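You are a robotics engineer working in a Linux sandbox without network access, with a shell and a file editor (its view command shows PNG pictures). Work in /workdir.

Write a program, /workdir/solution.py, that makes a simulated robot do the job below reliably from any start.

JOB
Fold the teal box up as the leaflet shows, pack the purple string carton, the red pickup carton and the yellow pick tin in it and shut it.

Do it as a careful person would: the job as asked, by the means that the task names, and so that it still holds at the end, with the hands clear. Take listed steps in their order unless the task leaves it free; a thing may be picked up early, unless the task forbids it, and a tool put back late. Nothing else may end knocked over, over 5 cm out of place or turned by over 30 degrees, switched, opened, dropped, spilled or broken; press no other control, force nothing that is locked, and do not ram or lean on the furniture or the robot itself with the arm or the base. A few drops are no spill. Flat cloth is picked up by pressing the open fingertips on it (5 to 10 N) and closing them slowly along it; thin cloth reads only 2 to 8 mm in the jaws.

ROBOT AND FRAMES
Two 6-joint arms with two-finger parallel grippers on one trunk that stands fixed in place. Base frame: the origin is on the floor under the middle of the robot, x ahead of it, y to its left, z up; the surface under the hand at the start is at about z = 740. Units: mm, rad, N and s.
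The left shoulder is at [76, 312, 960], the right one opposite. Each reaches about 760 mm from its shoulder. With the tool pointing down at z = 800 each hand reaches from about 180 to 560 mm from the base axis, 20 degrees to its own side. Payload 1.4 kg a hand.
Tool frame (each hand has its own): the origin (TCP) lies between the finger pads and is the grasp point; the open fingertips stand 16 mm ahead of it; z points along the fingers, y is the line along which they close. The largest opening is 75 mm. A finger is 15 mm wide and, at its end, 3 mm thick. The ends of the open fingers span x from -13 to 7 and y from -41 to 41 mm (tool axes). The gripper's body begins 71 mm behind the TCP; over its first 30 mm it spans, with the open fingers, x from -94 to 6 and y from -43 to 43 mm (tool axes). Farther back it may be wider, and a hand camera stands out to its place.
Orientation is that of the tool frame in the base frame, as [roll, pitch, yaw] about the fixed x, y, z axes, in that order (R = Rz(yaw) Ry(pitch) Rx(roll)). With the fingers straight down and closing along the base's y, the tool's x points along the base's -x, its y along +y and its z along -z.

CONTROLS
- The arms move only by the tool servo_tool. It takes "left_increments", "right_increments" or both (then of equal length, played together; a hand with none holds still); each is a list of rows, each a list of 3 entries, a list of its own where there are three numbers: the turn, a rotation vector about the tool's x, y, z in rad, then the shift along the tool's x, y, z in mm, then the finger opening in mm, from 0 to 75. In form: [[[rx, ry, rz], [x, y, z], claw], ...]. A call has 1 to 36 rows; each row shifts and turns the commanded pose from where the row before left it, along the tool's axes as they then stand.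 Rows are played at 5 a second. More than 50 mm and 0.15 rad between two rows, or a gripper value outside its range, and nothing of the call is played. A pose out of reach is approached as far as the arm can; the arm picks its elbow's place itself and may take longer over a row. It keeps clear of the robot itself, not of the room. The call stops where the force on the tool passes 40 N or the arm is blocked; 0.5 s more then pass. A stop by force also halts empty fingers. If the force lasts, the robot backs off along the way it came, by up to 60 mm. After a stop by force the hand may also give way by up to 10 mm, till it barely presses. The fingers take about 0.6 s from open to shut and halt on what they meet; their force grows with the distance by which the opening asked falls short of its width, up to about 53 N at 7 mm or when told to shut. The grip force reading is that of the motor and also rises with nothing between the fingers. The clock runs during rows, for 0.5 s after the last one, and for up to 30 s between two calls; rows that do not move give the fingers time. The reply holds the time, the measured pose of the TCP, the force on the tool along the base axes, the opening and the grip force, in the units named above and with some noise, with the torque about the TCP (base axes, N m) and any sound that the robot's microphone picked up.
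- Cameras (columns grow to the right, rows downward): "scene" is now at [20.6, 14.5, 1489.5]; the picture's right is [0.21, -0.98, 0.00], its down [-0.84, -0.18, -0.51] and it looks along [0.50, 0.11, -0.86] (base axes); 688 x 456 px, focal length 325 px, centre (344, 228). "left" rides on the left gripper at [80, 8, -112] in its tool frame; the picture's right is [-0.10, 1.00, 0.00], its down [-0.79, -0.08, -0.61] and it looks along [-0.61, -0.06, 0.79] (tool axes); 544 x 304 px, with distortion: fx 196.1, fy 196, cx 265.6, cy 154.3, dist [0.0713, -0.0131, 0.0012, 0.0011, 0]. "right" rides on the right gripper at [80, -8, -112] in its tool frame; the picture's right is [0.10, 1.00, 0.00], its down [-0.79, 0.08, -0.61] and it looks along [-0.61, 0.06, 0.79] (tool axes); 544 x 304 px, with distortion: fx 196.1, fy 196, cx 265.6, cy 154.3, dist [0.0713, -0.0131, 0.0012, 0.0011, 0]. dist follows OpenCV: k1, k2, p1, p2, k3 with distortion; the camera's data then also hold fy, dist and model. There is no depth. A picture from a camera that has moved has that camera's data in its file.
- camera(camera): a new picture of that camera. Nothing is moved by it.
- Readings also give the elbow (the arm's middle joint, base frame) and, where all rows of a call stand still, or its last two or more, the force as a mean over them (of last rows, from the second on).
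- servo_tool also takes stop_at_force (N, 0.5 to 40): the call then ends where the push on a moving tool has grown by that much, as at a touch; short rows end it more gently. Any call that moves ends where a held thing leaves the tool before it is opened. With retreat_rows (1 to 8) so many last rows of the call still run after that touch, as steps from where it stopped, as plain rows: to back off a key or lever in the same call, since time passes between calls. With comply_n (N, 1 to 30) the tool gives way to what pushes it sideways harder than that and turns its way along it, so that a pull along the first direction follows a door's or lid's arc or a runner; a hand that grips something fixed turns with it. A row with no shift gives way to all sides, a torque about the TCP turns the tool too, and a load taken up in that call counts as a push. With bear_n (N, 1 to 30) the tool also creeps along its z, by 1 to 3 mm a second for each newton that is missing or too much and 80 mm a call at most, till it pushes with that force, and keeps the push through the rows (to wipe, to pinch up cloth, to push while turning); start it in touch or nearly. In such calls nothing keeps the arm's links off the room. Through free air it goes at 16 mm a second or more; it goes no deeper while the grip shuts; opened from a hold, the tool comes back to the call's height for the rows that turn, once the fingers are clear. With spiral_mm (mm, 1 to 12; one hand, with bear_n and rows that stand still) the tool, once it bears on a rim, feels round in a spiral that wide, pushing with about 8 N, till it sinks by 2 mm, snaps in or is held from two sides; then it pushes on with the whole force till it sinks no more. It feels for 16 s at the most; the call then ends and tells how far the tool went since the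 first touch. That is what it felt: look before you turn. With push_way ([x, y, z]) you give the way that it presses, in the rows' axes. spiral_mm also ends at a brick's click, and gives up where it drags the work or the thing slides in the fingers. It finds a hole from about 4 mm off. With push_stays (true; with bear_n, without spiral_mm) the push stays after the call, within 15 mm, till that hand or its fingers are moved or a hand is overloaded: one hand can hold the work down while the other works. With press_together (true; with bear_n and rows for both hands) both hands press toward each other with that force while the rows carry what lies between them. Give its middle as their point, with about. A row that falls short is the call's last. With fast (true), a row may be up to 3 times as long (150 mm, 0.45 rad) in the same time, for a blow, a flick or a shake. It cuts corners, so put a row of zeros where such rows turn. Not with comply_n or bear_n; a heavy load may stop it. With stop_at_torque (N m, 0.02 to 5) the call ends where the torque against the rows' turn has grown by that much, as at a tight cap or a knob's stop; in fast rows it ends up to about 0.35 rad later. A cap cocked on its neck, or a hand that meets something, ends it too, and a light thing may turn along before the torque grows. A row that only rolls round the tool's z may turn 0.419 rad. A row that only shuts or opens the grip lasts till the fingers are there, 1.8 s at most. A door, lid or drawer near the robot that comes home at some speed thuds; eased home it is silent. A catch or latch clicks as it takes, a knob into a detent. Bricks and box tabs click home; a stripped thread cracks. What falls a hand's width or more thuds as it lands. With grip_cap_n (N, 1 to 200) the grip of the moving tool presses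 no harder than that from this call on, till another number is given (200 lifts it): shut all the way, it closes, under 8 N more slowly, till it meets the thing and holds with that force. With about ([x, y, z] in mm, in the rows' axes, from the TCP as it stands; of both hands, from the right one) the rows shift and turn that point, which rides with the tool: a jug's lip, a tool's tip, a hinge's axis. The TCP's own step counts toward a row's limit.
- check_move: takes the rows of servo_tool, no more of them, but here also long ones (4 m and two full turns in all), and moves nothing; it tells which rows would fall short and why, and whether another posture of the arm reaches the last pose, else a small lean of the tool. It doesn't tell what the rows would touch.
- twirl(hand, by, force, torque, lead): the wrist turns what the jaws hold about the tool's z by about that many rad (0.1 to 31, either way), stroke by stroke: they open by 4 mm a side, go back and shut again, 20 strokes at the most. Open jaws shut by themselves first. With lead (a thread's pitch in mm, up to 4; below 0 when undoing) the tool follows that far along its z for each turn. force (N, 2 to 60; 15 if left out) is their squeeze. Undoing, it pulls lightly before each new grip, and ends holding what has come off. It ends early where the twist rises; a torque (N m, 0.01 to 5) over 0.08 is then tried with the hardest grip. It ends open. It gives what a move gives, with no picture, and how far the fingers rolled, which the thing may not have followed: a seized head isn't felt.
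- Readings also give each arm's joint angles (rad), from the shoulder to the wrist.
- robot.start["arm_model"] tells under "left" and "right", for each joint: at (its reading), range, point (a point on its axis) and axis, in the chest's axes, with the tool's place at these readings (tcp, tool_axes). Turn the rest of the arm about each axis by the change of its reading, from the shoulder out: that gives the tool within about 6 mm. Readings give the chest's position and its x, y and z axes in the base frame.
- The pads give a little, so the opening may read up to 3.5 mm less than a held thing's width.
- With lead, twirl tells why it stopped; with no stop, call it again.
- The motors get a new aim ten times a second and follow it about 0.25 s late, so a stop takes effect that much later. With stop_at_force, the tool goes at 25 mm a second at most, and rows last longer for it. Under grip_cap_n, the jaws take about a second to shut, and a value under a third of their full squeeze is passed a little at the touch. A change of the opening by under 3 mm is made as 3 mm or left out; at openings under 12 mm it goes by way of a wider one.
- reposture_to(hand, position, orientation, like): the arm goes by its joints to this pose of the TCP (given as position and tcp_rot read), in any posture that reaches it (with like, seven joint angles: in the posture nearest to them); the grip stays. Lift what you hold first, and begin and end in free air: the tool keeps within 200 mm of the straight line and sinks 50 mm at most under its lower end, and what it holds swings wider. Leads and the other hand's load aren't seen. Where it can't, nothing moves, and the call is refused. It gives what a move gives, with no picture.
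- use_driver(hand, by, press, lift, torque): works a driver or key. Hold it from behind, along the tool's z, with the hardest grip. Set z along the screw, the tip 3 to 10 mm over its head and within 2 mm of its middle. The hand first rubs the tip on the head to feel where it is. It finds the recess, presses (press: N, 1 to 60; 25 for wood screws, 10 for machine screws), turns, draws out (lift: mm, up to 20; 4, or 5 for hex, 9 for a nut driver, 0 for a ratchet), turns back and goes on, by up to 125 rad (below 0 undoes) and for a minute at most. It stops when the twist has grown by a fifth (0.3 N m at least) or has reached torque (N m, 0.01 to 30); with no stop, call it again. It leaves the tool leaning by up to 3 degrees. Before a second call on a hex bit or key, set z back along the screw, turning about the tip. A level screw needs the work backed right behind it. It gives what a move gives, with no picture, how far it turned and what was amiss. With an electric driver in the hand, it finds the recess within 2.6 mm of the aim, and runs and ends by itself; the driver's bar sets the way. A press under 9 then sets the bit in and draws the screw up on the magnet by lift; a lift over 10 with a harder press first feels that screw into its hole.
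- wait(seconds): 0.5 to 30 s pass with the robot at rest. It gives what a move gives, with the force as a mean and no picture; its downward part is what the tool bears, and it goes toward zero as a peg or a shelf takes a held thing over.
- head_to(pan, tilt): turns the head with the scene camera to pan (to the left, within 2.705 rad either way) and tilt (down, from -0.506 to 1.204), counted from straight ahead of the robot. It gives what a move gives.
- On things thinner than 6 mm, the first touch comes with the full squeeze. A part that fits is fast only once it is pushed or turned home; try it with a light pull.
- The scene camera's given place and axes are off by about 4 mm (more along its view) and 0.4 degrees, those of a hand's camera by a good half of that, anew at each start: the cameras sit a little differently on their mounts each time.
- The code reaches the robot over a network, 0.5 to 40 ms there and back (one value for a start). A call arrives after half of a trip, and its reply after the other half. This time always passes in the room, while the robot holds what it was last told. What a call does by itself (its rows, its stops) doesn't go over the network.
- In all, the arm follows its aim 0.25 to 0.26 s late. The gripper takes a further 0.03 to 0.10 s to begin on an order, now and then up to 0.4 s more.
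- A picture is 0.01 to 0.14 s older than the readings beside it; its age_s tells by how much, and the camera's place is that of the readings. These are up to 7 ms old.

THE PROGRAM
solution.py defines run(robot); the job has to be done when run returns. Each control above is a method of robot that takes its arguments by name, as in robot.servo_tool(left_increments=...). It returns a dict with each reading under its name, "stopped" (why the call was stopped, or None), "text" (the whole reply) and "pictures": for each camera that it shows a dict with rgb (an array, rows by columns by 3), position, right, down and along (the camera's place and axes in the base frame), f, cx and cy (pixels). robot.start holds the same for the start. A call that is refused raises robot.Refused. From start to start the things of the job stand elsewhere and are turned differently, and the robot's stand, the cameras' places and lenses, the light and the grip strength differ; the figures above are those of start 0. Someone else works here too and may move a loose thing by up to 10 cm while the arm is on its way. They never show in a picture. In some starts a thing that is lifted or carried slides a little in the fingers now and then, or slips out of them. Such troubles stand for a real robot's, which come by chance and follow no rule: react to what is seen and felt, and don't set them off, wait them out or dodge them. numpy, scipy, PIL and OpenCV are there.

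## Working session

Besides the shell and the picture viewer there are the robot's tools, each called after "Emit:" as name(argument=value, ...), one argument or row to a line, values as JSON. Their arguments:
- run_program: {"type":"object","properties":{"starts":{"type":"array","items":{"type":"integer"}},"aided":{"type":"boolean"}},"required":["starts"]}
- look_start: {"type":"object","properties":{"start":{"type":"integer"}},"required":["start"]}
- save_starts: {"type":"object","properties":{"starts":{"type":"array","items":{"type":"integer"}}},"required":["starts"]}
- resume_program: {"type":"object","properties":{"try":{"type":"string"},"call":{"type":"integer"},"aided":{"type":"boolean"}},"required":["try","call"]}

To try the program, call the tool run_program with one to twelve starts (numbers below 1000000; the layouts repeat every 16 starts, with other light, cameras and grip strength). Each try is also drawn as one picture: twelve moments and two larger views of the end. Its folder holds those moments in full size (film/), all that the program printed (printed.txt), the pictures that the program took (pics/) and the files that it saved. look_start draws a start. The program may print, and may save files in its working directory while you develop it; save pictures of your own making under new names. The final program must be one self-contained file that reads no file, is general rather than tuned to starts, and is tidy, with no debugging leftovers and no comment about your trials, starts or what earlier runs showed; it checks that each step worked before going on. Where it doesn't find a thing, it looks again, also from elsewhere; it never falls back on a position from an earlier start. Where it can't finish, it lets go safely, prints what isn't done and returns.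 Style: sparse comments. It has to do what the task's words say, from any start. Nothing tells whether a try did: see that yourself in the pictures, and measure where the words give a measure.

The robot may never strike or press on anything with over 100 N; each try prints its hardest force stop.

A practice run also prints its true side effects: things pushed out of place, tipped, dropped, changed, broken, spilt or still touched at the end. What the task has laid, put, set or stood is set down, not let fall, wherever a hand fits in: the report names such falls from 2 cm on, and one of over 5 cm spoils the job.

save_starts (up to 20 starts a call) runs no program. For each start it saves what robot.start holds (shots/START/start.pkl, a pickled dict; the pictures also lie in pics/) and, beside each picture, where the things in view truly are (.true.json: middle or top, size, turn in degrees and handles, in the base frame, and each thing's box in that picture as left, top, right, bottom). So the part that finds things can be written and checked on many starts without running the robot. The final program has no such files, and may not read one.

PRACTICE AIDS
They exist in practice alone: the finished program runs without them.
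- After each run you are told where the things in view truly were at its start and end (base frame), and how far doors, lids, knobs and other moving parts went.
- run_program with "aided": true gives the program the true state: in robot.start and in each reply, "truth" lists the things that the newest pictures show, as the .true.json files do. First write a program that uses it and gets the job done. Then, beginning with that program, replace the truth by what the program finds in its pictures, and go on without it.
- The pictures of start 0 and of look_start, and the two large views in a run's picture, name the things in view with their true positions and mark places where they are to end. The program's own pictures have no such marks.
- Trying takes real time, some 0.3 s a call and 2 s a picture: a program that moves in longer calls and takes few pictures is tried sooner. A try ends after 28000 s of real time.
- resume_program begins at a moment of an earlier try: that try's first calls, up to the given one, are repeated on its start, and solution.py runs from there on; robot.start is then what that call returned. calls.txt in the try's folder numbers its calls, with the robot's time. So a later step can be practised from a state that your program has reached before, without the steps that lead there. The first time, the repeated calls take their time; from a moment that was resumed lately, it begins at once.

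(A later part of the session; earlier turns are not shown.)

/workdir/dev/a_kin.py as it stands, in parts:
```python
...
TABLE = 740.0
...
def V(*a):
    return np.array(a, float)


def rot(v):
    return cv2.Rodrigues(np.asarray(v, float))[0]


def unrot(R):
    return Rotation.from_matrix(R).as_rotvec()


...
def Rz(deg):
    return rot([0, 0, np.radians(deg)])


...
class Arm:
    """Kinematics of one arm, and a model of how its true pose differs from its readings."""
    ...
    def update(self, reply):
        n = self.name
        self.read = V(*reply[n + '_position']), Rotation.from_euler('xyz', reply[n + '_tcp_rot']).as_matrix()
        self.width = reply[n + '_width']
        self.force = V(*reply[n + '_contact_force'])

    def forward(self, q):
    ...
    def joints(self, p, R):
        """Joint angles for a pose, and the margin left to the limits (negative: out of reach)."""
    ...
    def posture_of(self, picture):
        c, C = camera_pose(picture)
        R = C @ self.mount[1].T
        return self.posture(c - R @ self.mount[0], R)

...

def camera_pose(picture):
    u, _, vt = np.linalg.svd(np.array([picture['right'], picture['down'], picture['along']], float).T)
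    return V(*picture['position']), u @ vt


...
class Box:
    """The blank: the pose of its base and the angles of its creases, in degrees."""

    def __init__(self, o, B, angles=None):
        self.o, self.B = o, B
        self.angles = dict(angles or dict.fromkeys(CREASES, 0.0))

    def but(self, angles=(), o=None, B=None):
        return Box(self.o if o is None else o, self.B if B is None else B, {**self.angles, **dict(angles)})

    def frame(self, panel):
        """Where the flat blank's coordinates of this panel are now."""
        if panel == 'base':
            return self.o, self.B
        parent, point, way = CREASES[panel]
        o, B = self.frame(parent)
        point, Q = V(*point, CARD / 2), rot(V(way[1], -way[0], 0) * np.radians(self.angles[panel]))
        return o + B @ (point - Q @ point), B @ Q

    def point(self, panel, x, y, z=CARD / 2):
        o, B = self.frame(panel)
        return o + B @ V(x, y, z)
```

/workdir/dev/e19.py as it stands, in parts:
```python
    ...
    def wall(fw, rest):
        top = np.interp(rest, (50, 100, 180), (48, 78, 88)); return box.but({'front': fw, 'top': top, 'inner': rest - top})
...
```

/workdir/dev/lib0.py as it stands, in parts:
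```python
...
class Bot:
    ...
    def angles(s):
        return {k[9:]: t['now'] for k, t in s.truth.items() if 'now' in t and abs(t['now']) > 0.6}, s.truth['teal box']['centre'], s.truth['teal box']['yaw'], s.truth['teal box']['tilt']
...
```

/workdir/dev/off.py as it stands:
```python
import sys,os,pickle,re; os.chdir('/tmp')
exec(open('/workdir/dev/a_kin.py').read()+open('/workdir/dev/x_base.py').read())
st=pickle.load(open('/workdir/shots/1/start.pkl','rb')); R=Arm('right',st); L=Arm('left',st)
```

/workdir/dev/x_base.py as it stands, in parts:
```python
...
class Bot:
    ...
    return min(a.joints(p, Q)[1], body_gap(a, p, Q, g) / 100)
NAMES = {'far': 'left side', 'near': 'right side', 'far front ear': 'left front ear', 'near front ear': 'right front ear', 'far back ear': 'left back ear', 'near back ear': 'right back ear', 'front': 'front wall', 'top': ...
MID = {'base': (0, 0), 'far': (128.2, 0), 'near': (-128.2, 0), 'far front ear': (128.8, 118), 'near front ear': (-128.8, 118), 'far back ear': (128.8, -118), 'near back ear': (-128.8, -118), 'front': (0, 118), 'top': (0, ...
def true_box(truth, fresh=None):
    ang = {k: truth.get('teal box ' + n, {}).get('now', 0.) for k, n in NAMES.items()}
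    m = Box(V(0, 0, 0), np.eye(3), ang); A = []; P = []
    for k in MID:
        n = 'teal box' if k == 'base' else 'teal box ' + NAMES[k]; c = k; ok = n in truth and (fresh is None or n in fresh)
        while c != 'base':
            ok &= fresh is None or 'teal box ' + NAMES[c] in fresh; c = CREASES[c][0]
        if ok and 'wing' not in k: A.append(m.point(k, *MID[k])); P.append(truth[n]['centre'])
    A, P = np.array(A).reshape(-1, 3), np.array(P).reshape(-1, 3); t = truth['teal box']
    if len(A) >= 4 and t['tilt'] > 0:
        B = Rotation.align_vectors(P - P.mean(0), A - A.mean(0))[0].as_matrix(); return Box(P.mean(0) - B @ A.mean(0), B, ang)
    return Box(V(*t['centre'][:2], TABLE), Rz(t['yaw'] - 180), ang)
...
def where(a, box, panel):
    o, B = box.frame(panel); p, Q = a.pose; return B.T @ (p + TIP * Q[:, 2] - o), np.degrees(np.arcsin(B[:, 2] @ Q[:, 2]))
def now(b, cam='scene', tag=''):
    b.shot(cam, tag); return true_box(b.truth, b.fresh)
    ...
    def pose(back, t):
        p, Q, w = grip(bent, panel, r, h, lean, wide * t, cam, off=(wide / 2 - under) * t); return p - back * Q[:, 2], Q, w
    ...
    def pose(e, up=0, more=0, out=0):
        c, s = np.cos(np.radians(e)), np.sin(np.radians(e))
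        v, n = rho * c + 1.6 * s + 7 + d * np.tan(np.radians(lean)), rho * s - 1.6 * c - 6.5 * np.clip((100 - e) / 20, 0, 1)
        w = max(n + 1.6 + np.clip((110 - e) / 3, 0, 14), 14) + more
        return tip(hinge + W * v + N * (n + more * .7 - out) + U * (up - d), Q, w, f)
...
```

View /workdir/pics/t.png

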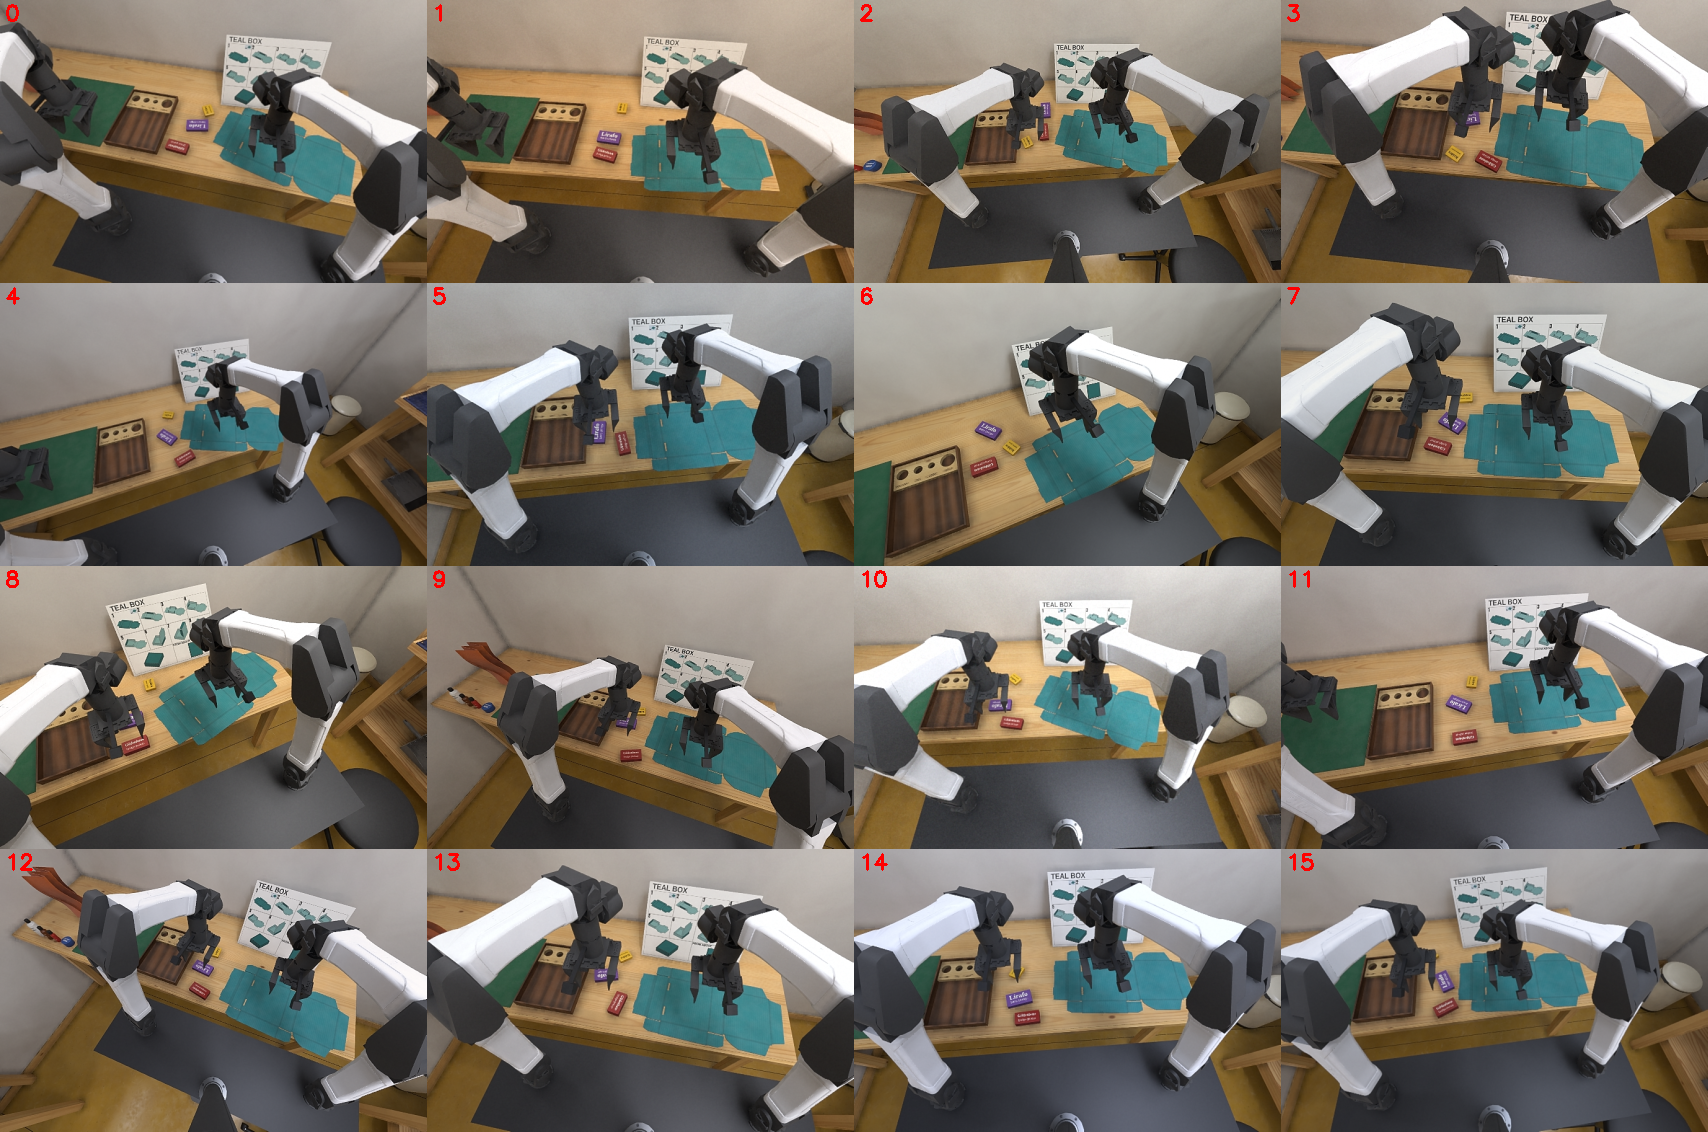

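```bash
cd /workdir; mkdir -p src; cp dev/a_kin.py src/a.py; python3 - <<'E'
s=open('/workdir/src/a.py').read()
s=s[:s.index('def camera_pose')]
open('/workdir/src/a.py','w').write(s)
E
cat > src/b.py <<'E'
# ---------------------------------------------------------------- the box

CARD = 3.2
# On the flat blank x runs to the far side and y to the front wall.
# panel: parent, a point of its crease, the way it runs from there
CREASES = {
    'far side': ('base', (101.5, 0), (1, 0)), 'near side': ('base', (-101.5, 0), (-1, 0)),
    'far front ear': ('far side', (101.5, 88.2), (0, 1)), 'near front ear': ('near side', (-101.5, 88.2), (0, 1)),
    'far back ear': ('far side', (101.5, -88.2), (0, -1)), 'near back ear': ('near side', (-101.5, -88.2), (0, -1)),
    'front wall': ('base', (0, 91.5), (0, 1)), 'wall top': ('front wall', (0, 144.6), (0, 1)),
    'inner wall': ('wall top', (0, 151.4), (0, 1)),
    'back wall': ('base', (0, -91.5), (0, -1)), 'lid': ('back wall', (0, -144.9), (0, -1)), 'flap': ('lid', (0, -317), (0, -1)),
    'far wing': ('lid', (96.8, -230), (1, 0)), 'near wing': ('lid', (-96.8, -230), (-1, 0))}


def strip(x0, y0, x1, y1):
    return [(x0, y0), (x1, y1), (-x1, y1), (-x0, y0)]


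SHAPES = {
    'base': strip(101.5, -91.5, 101.5, 91.5), 'front wall': strip(101.5, 91.5, 101.5, 144.6),
    'wall top': strip(101.5, 144.6, 99.2, 151.4), 'inner wall': strip(99.2, 151.4, 96.1, 203),
    'back wall': strip(101.5, -144.9, 101.5, -91.5), 'lid': strip(96.8, -317, 96.8, -144.9), 'flap': strip(80.8, -362, 92.6, -317),
    'far side': [(101.5, -88.2), (155, -88.2), (155, 88.2), (101.5, 88.2)],
    'far front ear': [(104.5, 88.2), (153.1, 88.2), (153.1, 130), (143, 147.7), (104.5, 147.7)],
    'far wing': [(96.8, -310.5), (142, -293), (142, -198), (128, -173), (113, -156.2), (96.8, -149.5)]}
SHAPES['far back ear'] = [(x, -y) for x, y in SHAPES['far front ear'][::-1]]
SHAPES.update({k.replace('far', 'near'): [(-x, y) for x, y in v[::-1]] for k, v in SHAPES.items() if 'far' in k})
PANELS = ['base'] + list(CREASES)


def borders(polygon):
    corners = np.array(polygon, float)
    sides = np.roll(corners, -1, 0) - corners
    return corners, sides, sides[:, ::-1] * [1, -1] / np.linalg.norm(sides, axis=1)[:, None]


BORDERS = [borders(SHAPES[name]) for name in PANELS]


def inside(k, xy):
    corners, _, normals = BORDERS[k]
    return (xy @ normals.T < (corners * normals).sum(1)).all(-1)


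def rim():
    """Points round both faces of each panel: panel, place, outward normal, face, whether the card is cut there."""
    rows = []
    for k, border in enumerate(BORDERS):
        for corner, side, normal in zip(*border):
            n = int(np.linalg.norm(side) / 6)
            for t in (np.arange(n) + 0.5) / max(n, 1):
                p = corner + side * t
                cut = not any(inside(j, p + normal) for j in range(len(PANELS)))
                if not (p[1] > 202 and 34 < abs(p[0]) < 76):
                    rows += [(k, (*p, CARD * (1 + face) / 2), (*normal, 0), face, cut) for face in (1, -1)]
    return [np.array(column) for column in zip(*rows)]


RIM_PANEL, RIM_POINT, RIM_NORMAL, RIM_FACE, RIM_CUT = rim()


def hangs_on(panel, crease):
    return panel != 'base' and (panel == crease or hangs_on(CREASES[panel][0], crease))


HANGS = np.array([[hangs_on(panel, crease) for crease in CREASES] for panel in PANELS])


class Box:
    """The blank: the pose of its base and the angles of its creases, in degrees."""

    def __init__(self, o, B, angles=None):
        self.o, self.B = o, B
        self.angles = angles or dict.fromkeys(CREASES, 0.0)
        self.frames = {'base': (o, B)}

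    def but(self, angles=(), o=None, B=None):
        return Box(self.o if o is None else o, self.B if B is None else B, {**self.angles, **dict(angles)})

    def placed(self, x, y, heading):
        return self.but(o=V(x, y, TABLE), B=Rz(heading))

    def turned(self, point, turn):
        return self.but(o=point + turn @ (self.o - point), B=turn @ self.B)

    @property
    def place(self):
        return V(*self.o[:2], np.degrees(np.arctan2(-self.B[0, 1], self.B[1, 1])))

    def frame(self, panel):
        """Where the flat blank's coordinates of this panel are now."""
        if panel not in self.frames:
            parent, point, way = CREASES[panel]
            o, B = self.frame(parent)
            point, Q = V(*point, CARD / 2), rot(V(way[1], -way[0], 0) * np.radians(self.angles[panel]))
            self.frames[panel] = o + B @ (point - Q @ point), B @ Q
        return self.frames[panel]

    def point(self, x, y, z=CARD / 2, panel='base'):
        o, B = self.frame(panel)
        return o + B @ V(x, y, z)

    def rim(self):
        o, B = (np.array(part)[RIM_PANEL] for part in zip(*map(self.frame, PANELS)))
        return o + np.einsum('nij,nj->ni', B, RIM_POINT), np.einsum('nij,nj->ni', B, RIM_NORMAL), B[:, :, 2] * RIM_FACE[:, None]

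    def cloud(self):
        middles = [self.point(x, y + y0, panel=panel) for panel, y0 in (('base', 0), ('lid', -231))
                   for x in (-66, -22, 22, 66) for y in (-60, -20, 20, 60)]
        return np.vstack([self.rim()[0][::6], middles])

    def first_hit(self, eye, X, skip):
        """How far along each ray from the eye to X the first panel lies, as a share of the way."""
        first = np.full(len(X), np.inf)
        for k, panel in enumerate(PANELS):
            o, B = self.frame(panel)
            start, way = (eye - o) @ B, (X - eye) @ B
            t = (CARD / 2 - start[2]) / (way[:, 2] + 1e-9)
            hit = (t > 0) & (skip != k) & inside(k, start[:2] + t[:, None] * way[:, :2])
            first[hit] = np.minimum(first, t)[hit]
        return first

    def moved(self, x):
        return Box(self.o + x[:3], rot(np.radians(x[3:6])) @ self.B, {k: a + d for (k, a), d in zip(self.angles.items(), x[6:])})

    def motions(self, X, panels):
        """How points of these panels move with each of the numbers that moved takes."""
        pivots, axes = [self.o] * 3, list(np.eye(3))
        for parent, point, way in CREASES.values():
            pivots.append(self.point(*point, panel=parent))
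            axes.append(self.frame(parent)[1] @ V(way[1], -way[0], 0))
        turns = np.radians(np.cross(np.array(axes), X[:, None] - np.array(pivots)))
        turns[:, 3:] *= HANGS[panels][:, :, None]
        return np.concatenate([np.broadcast_to(np.eye(3), (len(X), 3, 3)), turns], 1)


# ---------------------------------------------------------------- seeing

def camera_pose(picture):
    u, _, vt = np.linalg.svd(np.array([picture['right'], picture['down'], picture['along']], float).T)
    return V(*picture['position']), u @ vt


def project(picture, pose, X):
    Y = (X - pose[0]) @ pose[1]
    z = np.maximum(Y[..., 2], 1e-3)
    x, y = Y[..., 0] / z, Y[..., 1] / z
    if 'dist' in picture:
        k1, k2, p1, p2, k3 = picture['dist']
        r2 = np.minimum(x * x + y * y, 3.5)
        g = 1 + r2 * (k1 + r2 * (k2 + r2 * k3))
        x, y = x * g + 2 * p1 * x * y + p2 * (r2 + 2 * x * x), y * g + p1 * (r2 + 2 * y * y) + 2 * p2 * x * y
    return np.stack([picture['f'] * x + picture['cx'], picture.get('fy', picture['f']) * y + picture['cy']], -1) - 0.5


def sample(image, u):
    return map_coordinates(image, [u[..., 1], u[..., 0]], order=1, cval=np.nan)


class View:
    """A picture, the true pose of its camera, and balls round the arms that hide things in it."""

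    def __init__(self, picture, pose, balls):
        self.picture, self.pose = picture, pose
        self.rgb = picture['rgb'].astype(np.float32)
        r, g, b = np.moveaxis(cv2.GaussianBlur(self.rgb, (0, 0), 0.5), -1, 0)
        self.teal = (np.minimum(g, 1.15 * b) - r) / (np.maximum(r, g) + 20)
        self.warmth = r - 0.5 * g
        self.balls = balls[np.linalg.norm(balls[:, :3] - pose[0], axis=1) > balls[:, 3] + 5]

    def pixels(self, X):
        return project(self.picture, self.pose, X)

    def shows(self, X):
        u, way, to = self.pixels(X), X - self.pose[0], self.balls[:, :3] - self.pose[0]
        length = np.linalg.norm(way, axis=-1)[..., None]
        along = way @ to.T / length
        hidden = ((to * to).sum(1) - along ** 2 < self.balls[:, 3] ** 2) & (along > 0) & (along < length + self.balls[:, 3])
        return ~hidden.any(-1) & (u > 3).all(-1) & (u < V(*self.teal.shape[::-1]) - 4).all(-1)

    def edges(self, box, inner=True):
        """The rim points at which the teal should be seen to end: index, place, pixel, normal, expected strength."""
        X, out, face = box.rim()
        eye = self.pose[0]
        way = X - eye
        far = np.linalg.norm(way, axis=1)
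        way /= far[:, None]
        k = np.flatnonzero(((face * way).sum(1) < -0.1) & self.shows(X))
        X, out, face, way, scale = X[k], out[k], face[k], way[k], far[k] / self.picture['f']
        aside = np.cross(np.cross(out, face), way)
        aside *= (np.sign((aside * out).sum(1)) / (np.linalg.norm(aside, axis=1) + 1e-9))[:, None]
        hit = box.first_hit(eye, np.vstack([X - out, X + aside * (2 * scale + 2)[:, None]]), np.tile(RIM_PANEL[k], 2))
        before, beside = hit[:len(k)], hit[len(k):]
        cut = RIM_CUT[k] * np.clip(-(out * way).sum(1) * CARD / scale, 0, 1)
        strength = np.where(np.isinf(beside), 1, 0.6 * cut * inner) * (before > 1)
        u = self.pixels(X)
        d = self.pixels(X + np.cross(out, face)) - u
        n = d[:, ::-1] * [1, -1] / (np.linalg.norm(d, axis=1)[:, None] + 1e-9)
        n *= np.sign(((self.pixels(X + aside) - u) * n).sum(1))[:, None]
        keep = strength > 0.25
        return k[keep], X[keep], u[keep], n[keep], strength[keep]

    def search(self, u, n, radius):
        """How far along each normal the teal ends, and how clearly."""
        s = np.arange(-radius - 2, radius + 2.1, 0.5)
        line = u[:, None] + s[:, None] * n[:, None]
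        teal, warmth = np.clip(sample(self.teal, line), 0, 0.45) / 0.45, sample(self.warmth, line)
        drop = np.nan_to_num((np.maximum(teal[:, :-8], teal[:, 2:-6]) - np.minimum(teal[:, 5:-3], teal[:, 7:-1])))
        rise = np.nan_to_num(warmth[:, 5:-3] - warmth[:, 3:-5])
        rows, s = np.arange(len(u)), s[4:-4]
        k = (drop * np.sqrt(np.clip(rise, 0, None)) * np.exp(-(s / radius) ** 2)).argmax(1)
        k = np.clip(k, 1, len(s) - 2)
        a, b, c = rise[rows, k - 1], rise[rows, k], rise[rows, k + 1]
        return s[k] + 0.5 * np.clip(0.5 * (a - c) / np.minimum(a - 2 * b + c, -1e-6), -1, 1), drop[rows, k] * (b > 2)

    def support(self, box, panels=PANELS):
        """The weight of edges that are seen where they should be, and of all that should be seen."""
        k, X, u, n, strength = self.edges(box)
        offset, drop = self.search(u, n, 2.5)
        slack = 0.9 + 1.5 * self.picture['f'] / np.linalg.norm(X - self.pose[0], axis=1)
        strength = strength * np.isin(RIM_PANEL[k], [PANELS.index(p) for p in panels])
        return V(strength @ (np.clip(drop / (0.5 * strength + 1e-9), 0, 1) * np.exp(-(offset / slack) ** 2)), strength.sum())


def merit(views, box, panels=PANELS):
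    seen, due = sum(view.support(box, panels) for view in views)
    return seen - 0.4 * due


def fit(views, guess, spread, radii=(10, 7, 5, 3, 3, 2), x=None):
    """Fit the box to the edges in the views. spread: how far each of its numbers may be from the guess."""
    x = np.zeros(len(spread)) if x is None else x
    for radius in radii:
        box, parts = guess.moved(x * spread), []
        for view in views:
            k, X, u, n, strength = view.edges(box, radius < 6)
            offset, drop = view.search(u, n, radius)
            pull = np.stack([((view.pixels(X + e) - u) * n).sum(1) for e in np.eye(3)], 1)
            noise = np.sqrt(0.5 + (pull ** 2).sum(1))
            J = np.einsum('nji,ni->nj', box.motions(X, RIM_PANEL[k]), pull) * spread
            parts.append((J / noise[:, None], offset / noise, strength * (drop > 0.3 * strength)))
        J, e, weight = map(np.concatenate, zip(*parts))
        dx = np.zeros(len(x))
        for _ in range(4):
            w = weight / (1 + ((e - J @ dx) / (0.3 * radius)) ** 2) / (1 + (0.5 * radius) ** 2)
            information = (J.T * w) @ J
            dx = np.linalg.solve(information + np.eye(len(x)), (J.T * w) @ e - x)
        x = x + dx
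    return guess.moved(x * spread), x, information
E
cat > dev/vt.py <<'E'
import sys,os,pickle,time,glob; os.chdir('/tmp')
OLD={}; exec(open('/workdir/dev/a_kin.py').read()+open('/workdir/dev/x_base.py').read(),OLD)
exec(open('/workdir/src/a.py').read()+open('/workdir/src/b.py').read())
np.set_printoptions(suppress=True,precision=1,linewidth=220)
REN={'far':'far side','near':'near side','front':'front wall','top':'wall top','inner':'inner wall','back':'back wall'}
def conv(b): return Box(b.o,b.B,{k:{REN.get(n,n):v for n,v in b.angles.items()}[k] for k in CREASES})
st=pickle.load(open('/workdir/shots/1/start.pkl','rb')); ARM={n:Arm(n,st) for n in ('left','right')}
def oballs(a,pose,w):
    q=a.joints(*pose)[0]; C,r=OLD['balls'](a,q,w); P=a.forward(q)[2]
    return np.vstack([np.c_[C,r+3],np.c_[np.linspace(P[1],P[2],6),[52]*6],np.c_[np.linspace(P[2],P[3],8),np.linspace(62,42,8)]])
def load(run):
    S=pickle.load(open(f'/workdir/runs/{run}_start1/shots.pkl','rb')); T=pickle.load(open(f'/workdir/runs/{run}_start1/states.pkl','rb'))
    l,r,truth=pickle.loads(T[min(T)]); ARM['left'].par=l['par']; ARM['right'].par=r['par']; out=[]
    for s in S:
        truth={**truth,**{t['name']:t for t in s['truth']}}; box=conv(OLD['true_box'](truth,{t['name'] for t in s['truth']}))
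        balls=np.vstack([oballs(ARM[n],*s['arms'][n]) for n in ARM]); pic=s['pic']
        if s['cam']=='scene': pose=SC[0] if SC else camera_pose(pic)
        else: a=ARM[s['cam']]; pose=a.eye(a.posture_of(pic),a.par)
        out.append((View(pic,pose,balls),box,s))
    return out
SC=[]
def draw(v,box,z=3):
    im=cv2.resize(v.picture['rgb'][...,::-1],None,fx=z,fy=z,interpolation=cv2.INTER_CUBIC); k,X,u,n,w=v.edges(box)
    for p,s in zip(u,w): cv2.circle(im,tuple(((p+.5)*z).astype(int)),1,(0,0,255) if s==1 else (255,0,255),-1)
    if len(u) and v.picture['rgb'].shape[0]>400:
        c=((u.max(0)+u.min(0))/2*z).astype(int); x0=int(np.clip(c[0]-110*z,0,im.shape[1]-220*z)); y0=int(np.clip(c[1]-75*z,0,im.shape[0]-150*z)); im=im[y0:y0+150*z,x0:x0+220*z]
    else: im=cv2.resize(im,(220*z,150*z),interpolation=cv2.INTER_AREA)
    return im
def sheet(ims,cols=3,name='/workdir/pics/t.png'):
    ims=ims+[ims[0]*0]*(-len(ims)%cols); cv2.imwrite(name,np.vstack([np.hstack(ims[i:i+cols]) for i in range(0,len(ims),cols)]))
def diff(a,b): return np.r_[a.o-b.o,np.degrees(unrot(a.B@b.B.T))],V(*[a.angles[k]-b.angles[k] for k in CREASES])
v,box,s=load('019')[3]
m=fit([v],box,np.r_[[6]*3,[.5]*3,[0]*14])[0]; Q=box.B@m.B.T; SC.append((box.o+Q@(v.pose[0]-m.o),Q@v.pose[1]))
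E
python3 - <<'E'
exec(open('/workdir/dev/vt.py').read())
print(len(RIM_PANEL),diff(m,box)[0],list(CREASES))
ims=[]
for run,k in (('021',1),('025',2),('025',9),('057',0),('066',0),('066',12),('066',18),('068',5),('069',7)):
    v,box,s=load(run)[k]; t=time.time()
    sp=np.r_[[10,10,0,0,0,5] if box.o[2]<741 else [10,10,10,5,5,5],[5]*14]
    m=fit([v],box,sp)[0]; print(run,k,s['cam'],*diff(m,box),v.support(box),v.support(m),'%.2f'%(time.time()-t)); ims.append(draw(v,m))
sheet(ims)
E
```

```text
2014 [-8.3 -3.9  2.6 -0.3  0.2  0. ] ['far side', 'near side', 'far front ear', 'near front ear', 'far back ear', 'near back ear', 'front wall', 'wall top', 'inner wall', 'back wall', 'lid', 'flap', 'far wing', 'near wing']
021 1 scene [ 2.1 -0.1 -1.4  0.1 -0.4  0.1] [ 0.4 -1.9 -0.4  0.4  1.2  0.9 -2.1 -0.6 -0.4  0.5  0.7 -1.1 -0.3 -3.7] [195.4 265.5] [211.3 263.9] 0.03
025 2 scene [ 1.2  0.1  3.  -0.4  0.1 -0.3] [ 2.3  1.1  0.2 -0.7  0.  -2.5 -2.  -0.7 -0.1  1.6 -2.9 -0.8 -0.4  1.7] [151.8 196.7] [174.  197.8] 0.03
025 9 scene [ 0.9  0.5  0.   0.   0.  -0.3] [-1.5  0.   0.2  0.   0.   0.  -1.1 -0.9 -0.7 -0.4 -1.3  0.   0.  -0.7] [ 82.6 125. ] [ 90.5 125. ] 0.02
057 0 scene [ 1.  -0.3  0.   0.   0.  -0.5] [-1.  -1.3  0.  -1.2  1.6  1.9 -2.3 -0.7 -0.4 -0.6  0.6 -0.2 -0.1 -0.7] [190.1 220. ] [199.9 220.3] 0.03
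066 0 scene [ 0.9 -1.   0.   0.   0.   0.2] [-0.1 -2.  -0.1 -0.2  0.2 -0.1 -1.8 -1.  -0.3 -0.1  0.3  1.   0.6 -2.1] [200.5 266.7] [219.2 270.8] 0.03
066 12 scene [ 1.8 -1.8  0.   0.   0.  -0.4] [-0.5 -2.1  0.   0.   2.9  2.9  0.   0.   0.   0.4 -0.2 -1.3 -2.7 -2. ] [183.8 217.5] [202.  221.8] 0.03
066 18 scene [ 1.4 -1.8  0.   0.   0.  -0. ] [-0.4 -1.9  0.   0.   2.1  1.5  0.   0.   0.   0.3 -0.2  0.5 -1.9 -2. ] [178.6 219.7] [199.4 223.2] 0.03
068 5 scene [ 1.6  0.1  0.   0.   0.  -0.1] [ 0.  -2.1  0.   0.   0.   0.  -1.1 -0.   0.   0.2 -0.3  0.1  0.   0. ] [130.4 159.6] [138.5 154.9] 0.03
069 7 scene [ 1.5 -0.8  0.   0.   0.   0.2] [-0.5 -2.5  0.   0.   0.   0.  -1.8 -0.   0.  -2.8 -1.   0.   0.   0. ] [114.7 153.1] [135.2 151.1] 0.02
```

View /workdir/pics/t.png

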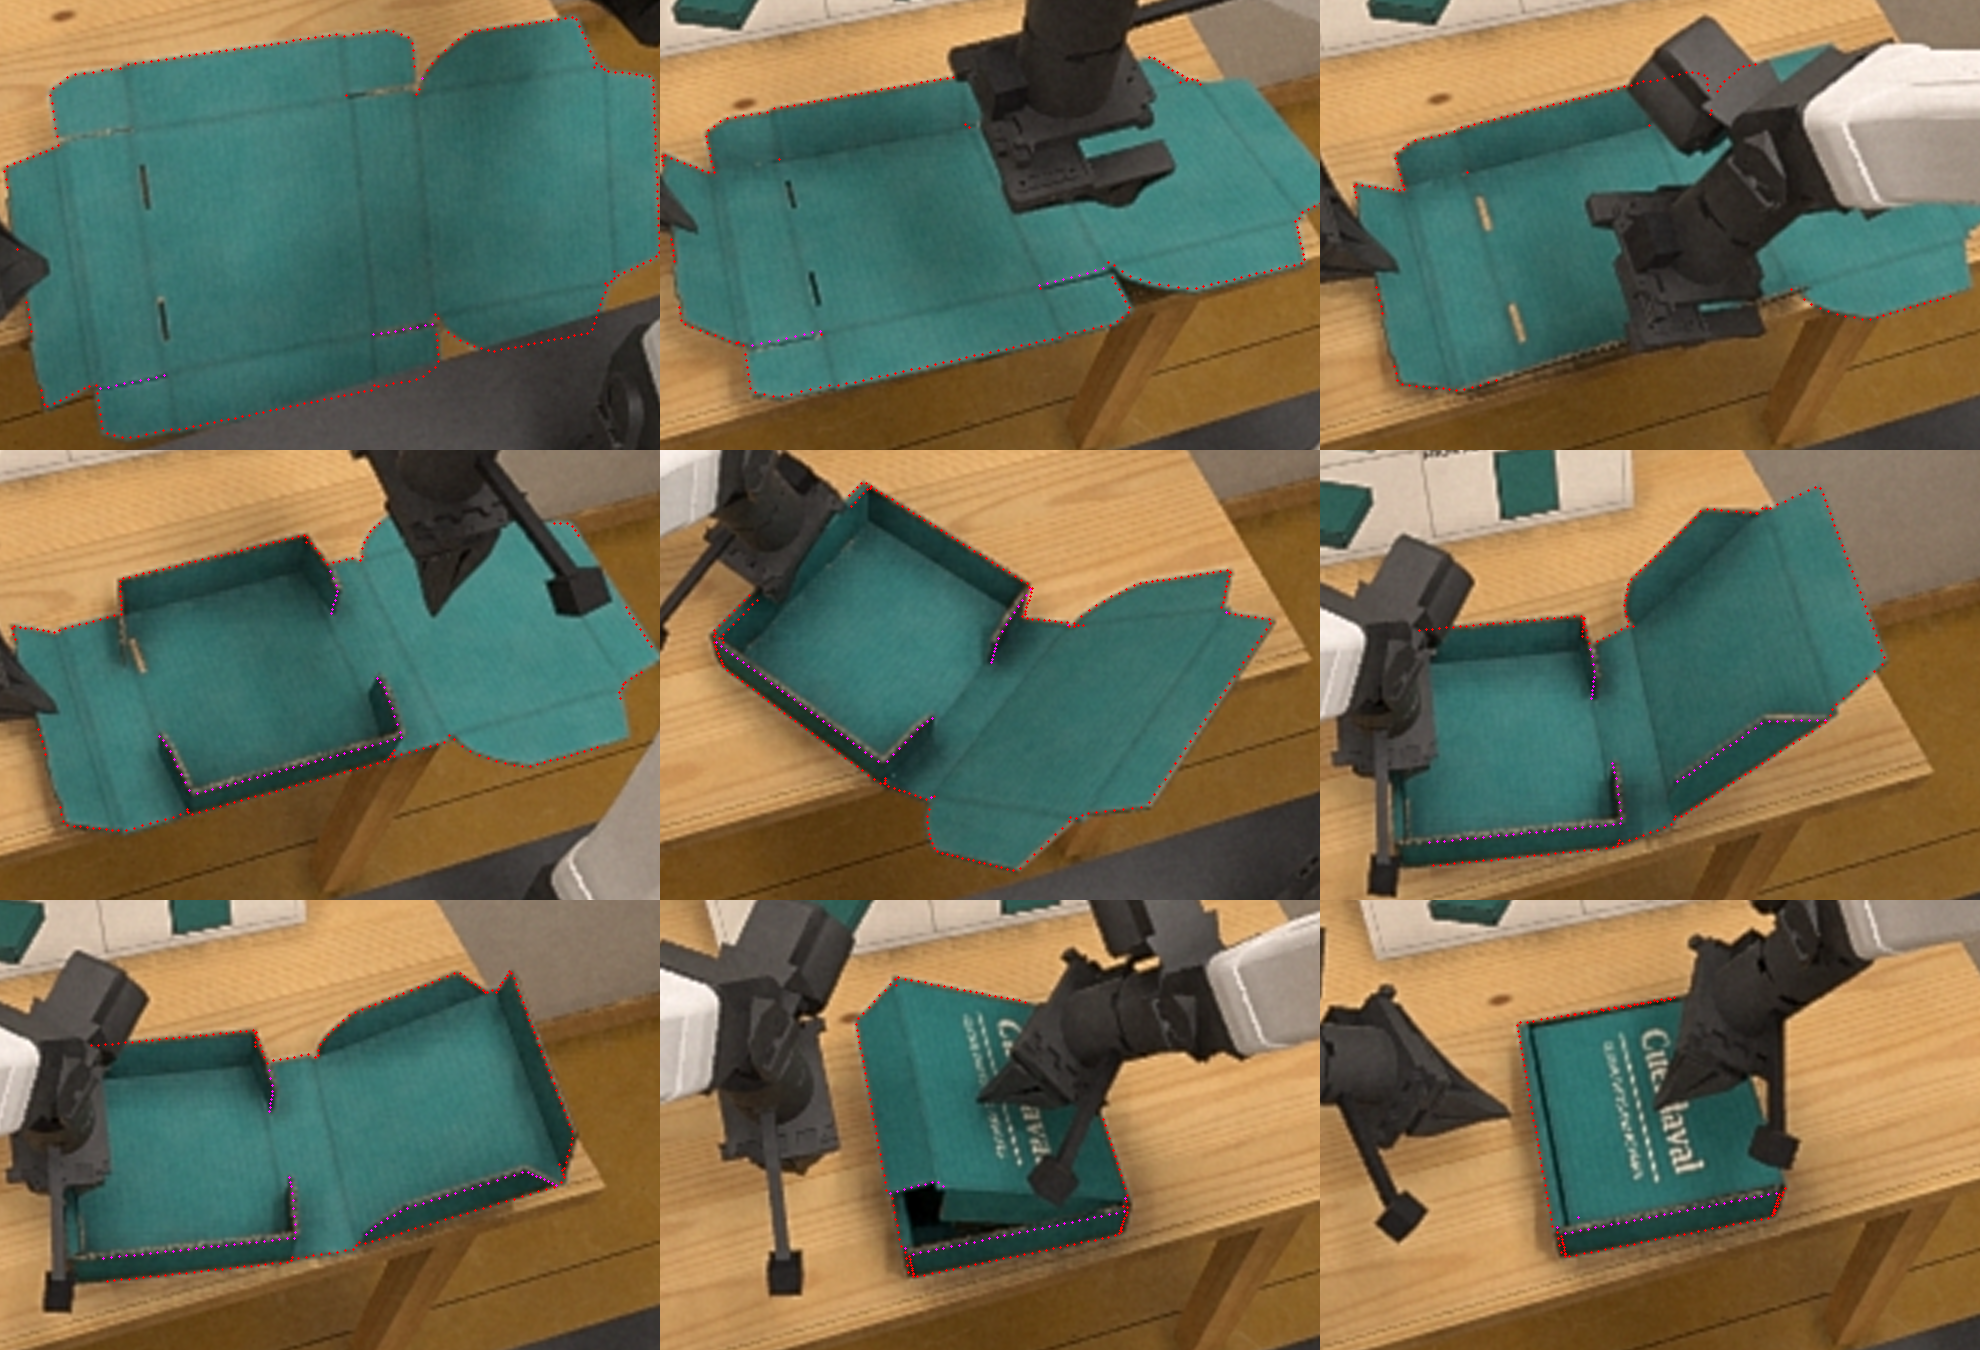

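```bash
cd /workdir; cat >> src/b.py <<'E'


def locate(views, guess, spread):
    """The best of several fits, with each doubtful crease tried through its whole range."""
    def worth(x):
        return merit(views, guess.moved(x * spread)) - 0.5 * x @ x
    firm = np.r_[spread[:6], np.minimum(spread[6:], 8)] / (spread + 1e-9)
    starts = np.random.default_rng(0).normal(size=(7, len(spread))) * firm
    x = max((fit(views, guess, spread * firm, x=s / (firm + 1e-9))[1] * firm for s in [0 * firm, *starts]), key=worth)
    for _ in range(2):
        for j in 6 + np.flatnonzero(spread[6:] > 8):
            tries = [np.r_[x[:j], t, x[j + 1:]] for t in np.arange(-3, 3, 4 / spread[j])]
            x = max([x, *tries], key=worth)
        x = max(x, fit(views, guess, spread, (3, 3, 2), x)[1], key=worth)
    return guess.moved(x * spread)
E
sed -i 's/np.linspace(62,42,8)\]\])/np.linspace(62,42,8)],np.c_[np.linspace(P[3],P[4]+(P[4]-P[3])*.6,4),[42]*4]])/' dev/vt.py
python3 - <<'E'
exec(open('/workdir/dev/vt.py').read())
rng=np.random.default_rng(1); ims=[]
def trial(run,k,pose,doubt,n=5,cams=None):
    D=load(run); V_=[D[j][0] for j in np.atleast_1d(k)]; box=D[np.atleast_1d(k)[0]][1]
    sp=np.r_[pose,[doubt.get(c,2) for c in CREASES]]; E=[];A=[]; t=time.time()
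    for _ in range(n):
        g=box.moved(rng.normal(size=20)*sp*np.r_[[1]*6,[1 if c in doubt else .3 for c in CREASES]]); m=locate(V_,g,sp); e,a=diff(m,box); E.append(e); A.append([a[list(CREASES).index(c)] for c in doubt])
    E,A=np.array(E),np.array(A); s=sum(v.support(m) for v in V_)
    print(run,k,[D[j][2]['cam'] for j in np.atleast_1d(k)],'pose max',abs(E).max(0),'ang',*A.T,'sup %.2f'%(s[0]/s[1]),'%.1fs'%((time.time()-t)/n))
F=[12,12,0,0,0,5]; A=[15,15,12,5,8,6]
trial('019',3,F,{'inner wall':15,'wall top':5})
trial('019',5,A,{}); trial('021',1,A,{}); trial('021',(1,2),A,{}); trial('025',2,A,{}); trial('025',(2,3),A,{})
trial('025',9,F,{'near side':25,'far side':25}); trial('025',8,F,{'near side':25}); trial('025',1,F,{'far side':25})
ears={k:25 for k in CREASES if 'ear' in k.split()}
trial('057',0,F,ears)
trial('057',3,[3,3,0,0,0,1],{'front wall':15,'wall top':15,'inner wall':15})
trial('058',0,[3,3,0,0,0,1],{'front wall':10,'wall top':15,'inner wall':15})
trial('058',10,F,{'front wall':10,'wall top':15,'inner wall':15})
trial('066',0,F,{'back wall':12,'lid':12}); trial('066',5,F,{'back wall':8,'lid':10,'far wing':30,'flap':10}); trial('066',10,F,{'back wall':5,'lid':5,'near wing':30,'flap':10})
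trial('066',18,F,{'back wall':15,'lid':10,'flap':25}); trial('068',5,[4,4,0,0,0,2],{'back wall':5,'lid':8,'flap':10}); trial('068',11,[4,4,0,0,0,2],{'back wall':2,'lid':6,'flap':15})
trial('068',13,[4,4,0,0,0,2],{'back wall':2,'lid':6,'flap':15}); trial('069',7,[4,4,0,0,0,2],{'back wall':2,'lid':6,'flap':15})
E
```

```text
019 3 ['scene'] pose max [0.5 0.4 0.  0.  0.  0.1] ang [-4.2 -4.6  0.2 -2.9  4.8] [ 0.4  4.3 -3.9  1.  -5.5] sup 0.90 0.3s
019 5 ['scene'] pose max [3.3 0.8 3.5 0.9 0.5 0.6] ang sup 0.93 0.2s
021 1 ['scene'] pose max [2.7 0.1 2.5 0.9 0.4 0.7] ang sup 0.80 0.2s
021 (1, 2) ['scene', 'right'] pose max [0.6 0.1 1.3 0.4 0.9 0.3] ang sup 0.77 0.4s
025 2 ['scene'] pose max [1.1 0.3 4.3 0.4 0.6 0.2] ang sup 0.87 0.2s
025 (2, 3) ['scene', 'right'] pose max [1.2 0.7 1.1 0.9 0.4 0.2] ang sup 0.85 0.4s
025 9 ['scene'] pose max [4.7 1.1 0.  0.  0.  0.5] ang [-2.7 77.2  0.5 -0.3  1.1] [ 1.9  3.4 -3.4  0.9 -4.6] sup 0.71 0.6s
025 8 ['right'] pose max [10.2  6.8  0.   0.   0.   0.4] ang [ 0.3  0.7  0.7 54.5  1.1] sup 0.90 0.3s
025 1 ['right'] pose max [11.1  7.5  0.   0.   0.   3.8] ang [-0.1 -1.6 -0.2 12.  48.7] sup 0.54 0.3s
057 0 ['scene'] pose max [1.  1.5 0.  0.  0.  0.5] ang [ -4.9  -6.6 104.3  -6.4  -8.2] [97.1 -1.  -1.8 -2.6 95.9] [1.4 2.3 1.4 2.  4.8] [95.9  2.8  2.5  3.3  3.4] sup 0.90 1.1s
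057 3 ['left'] pose max [5.7 6.1 0.  0.  0.  0.9] ang [ 4.3  1.9 -6.7  3.8  1. ] [-25.9 -23.7   6.5 -29.4  14.3] [ 18.8  23.7  16.9  25.5 -18.7] sup 0.66 0.5s
058 0 ['scene'] pose max [2.4 2.7 0.  0.  0.  1.1] ang [ -4.1   1.7 -11.2  -7.6   0.4] [ 19.5   1.4 -21.  -12.1   4.8] [-3.2 12.9 32.5 13.2 23.1] sup 0.89 0.4s
058 10 ['left'] pose max [19.7 10.9  0.   0.   0.   8.3] ang [-0.4  5.5 15.5 18.  19.3] [  0.1 -21.   16.3 -30.5   4.3] [-18.  -21.8  -7.5  37.3   3.6] sup 0.41 0.4s
066 0 ['scene'] pose max [6.3 2.5 0.  0.  0.  0.6] ang [ 0.7 -8.2 -0.9 -0.7 -0.9] [-0.4  8.   1.3  1.2  1.2] sup 0.81 0.5s
066 5 ['scene'] pose max [1.5 1.5 0.  0.  0.  0.3] ang [-0.7 -3.7 -2.9 -0.8 -2. ] [1.3 5.1 3.9 1.4 2.7] [-2.4 -3.1 -5.5 -4.8 -5.4] [-1.5 -2.6 -1.8 -1.5 -1.8] sup 0.81 0.7s
066 10 ['scene'] pose max [1.9 0.8 0.  0.  0.  0.4] ang [-3.3 -1.9 -4.9 -4.6  0.5] [ 3.7  2.8  4.8  5.8 -0.3] [55.4 32.4 65.1 32.3 34.3] [ 0.6 -4.5  3.4 -3.7 -1.1] sup 0.73 0.5s
066 18 ['scene'] pose max [1.3 1.2 0.  0.  0.  0.2] ang [3.7 0.3 1.7 1.5 2.4] [-3.9  0.  -1.6 -1.4 -2.3] [ 1.3 -0.5  0.6  0.5  0.5] sup 0.88 0.6s
068 5 ['scene'] pose max [1.6 3.5 0.  0.  0.  0.4] ang [ 2.2 -0.7  0.2 -0.4 -2.9] [-2.5  0.5 -0.4  0.1  2.5] [ 0.3 -0.4  0.3  0.1  0.5] sup 0.86 0.3s
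068 11 ['scene'] pose max [2.1 0.7 0.  0.  0.  0. ] ang [ 0.   0.2 -0.6  0.7  0.2] [ 0.4 -0.1  0.9 -0.1  0.3] [ 0.2 -0.3 -0.6 -0.5 -0.7] sup 0.89 0.3s
068 13 ['scene'] pose max [2.  0.8 0.  0.  0.  0.1] ang [ 1.  -0.3  0.  -0.9 -0.8] [-1.1  0.5  0.1  1.   1. ] [-27.3 -27.4 -27.6 -27.5 -27.7] sup 0.86 0.4s
069 7 ['scene'] pose max [1.5 1.3 0.  0.  0.  0.3] ang [-2.  -0.4 -0.8 -1.2 -0.7] [-1.7 -3.3 -3.1 -2.8 -3.3] [ 46.2 -13.2 -13.6 -14.  -11.3] sup 0.89 0.3s
```

```bash
cd /workdir; python3 - <<'E'
exec(open('/workdir/dev/vt.py').read())
ims=[]
for s in range(16):
    st=pickle.load(open(f'/workdir/shots/{s}/start.pkl','rb')); p=st['pictures']['scene']; v=View(p,camera_pose(p),np.zeros((0,4)))
    x,y=np.meshgrid(np.arange(420,130,-2.),np.arange(350,-650,-2.),indexing='ij'); u=v.pixels(np.stack([x,y,0*x+740],-1)).astype(np.float32)
    im=cv2.remap(p['rgb'][...,::-1].copy(),u[...,0],u[...,1],cv2.INTER_LINEAR); cv2.putText(im,str(s),(5,20),0,.7,(0,0,255),2); ims.append(im)
sheet(ims,3)
E
```

```text
(no output)
```

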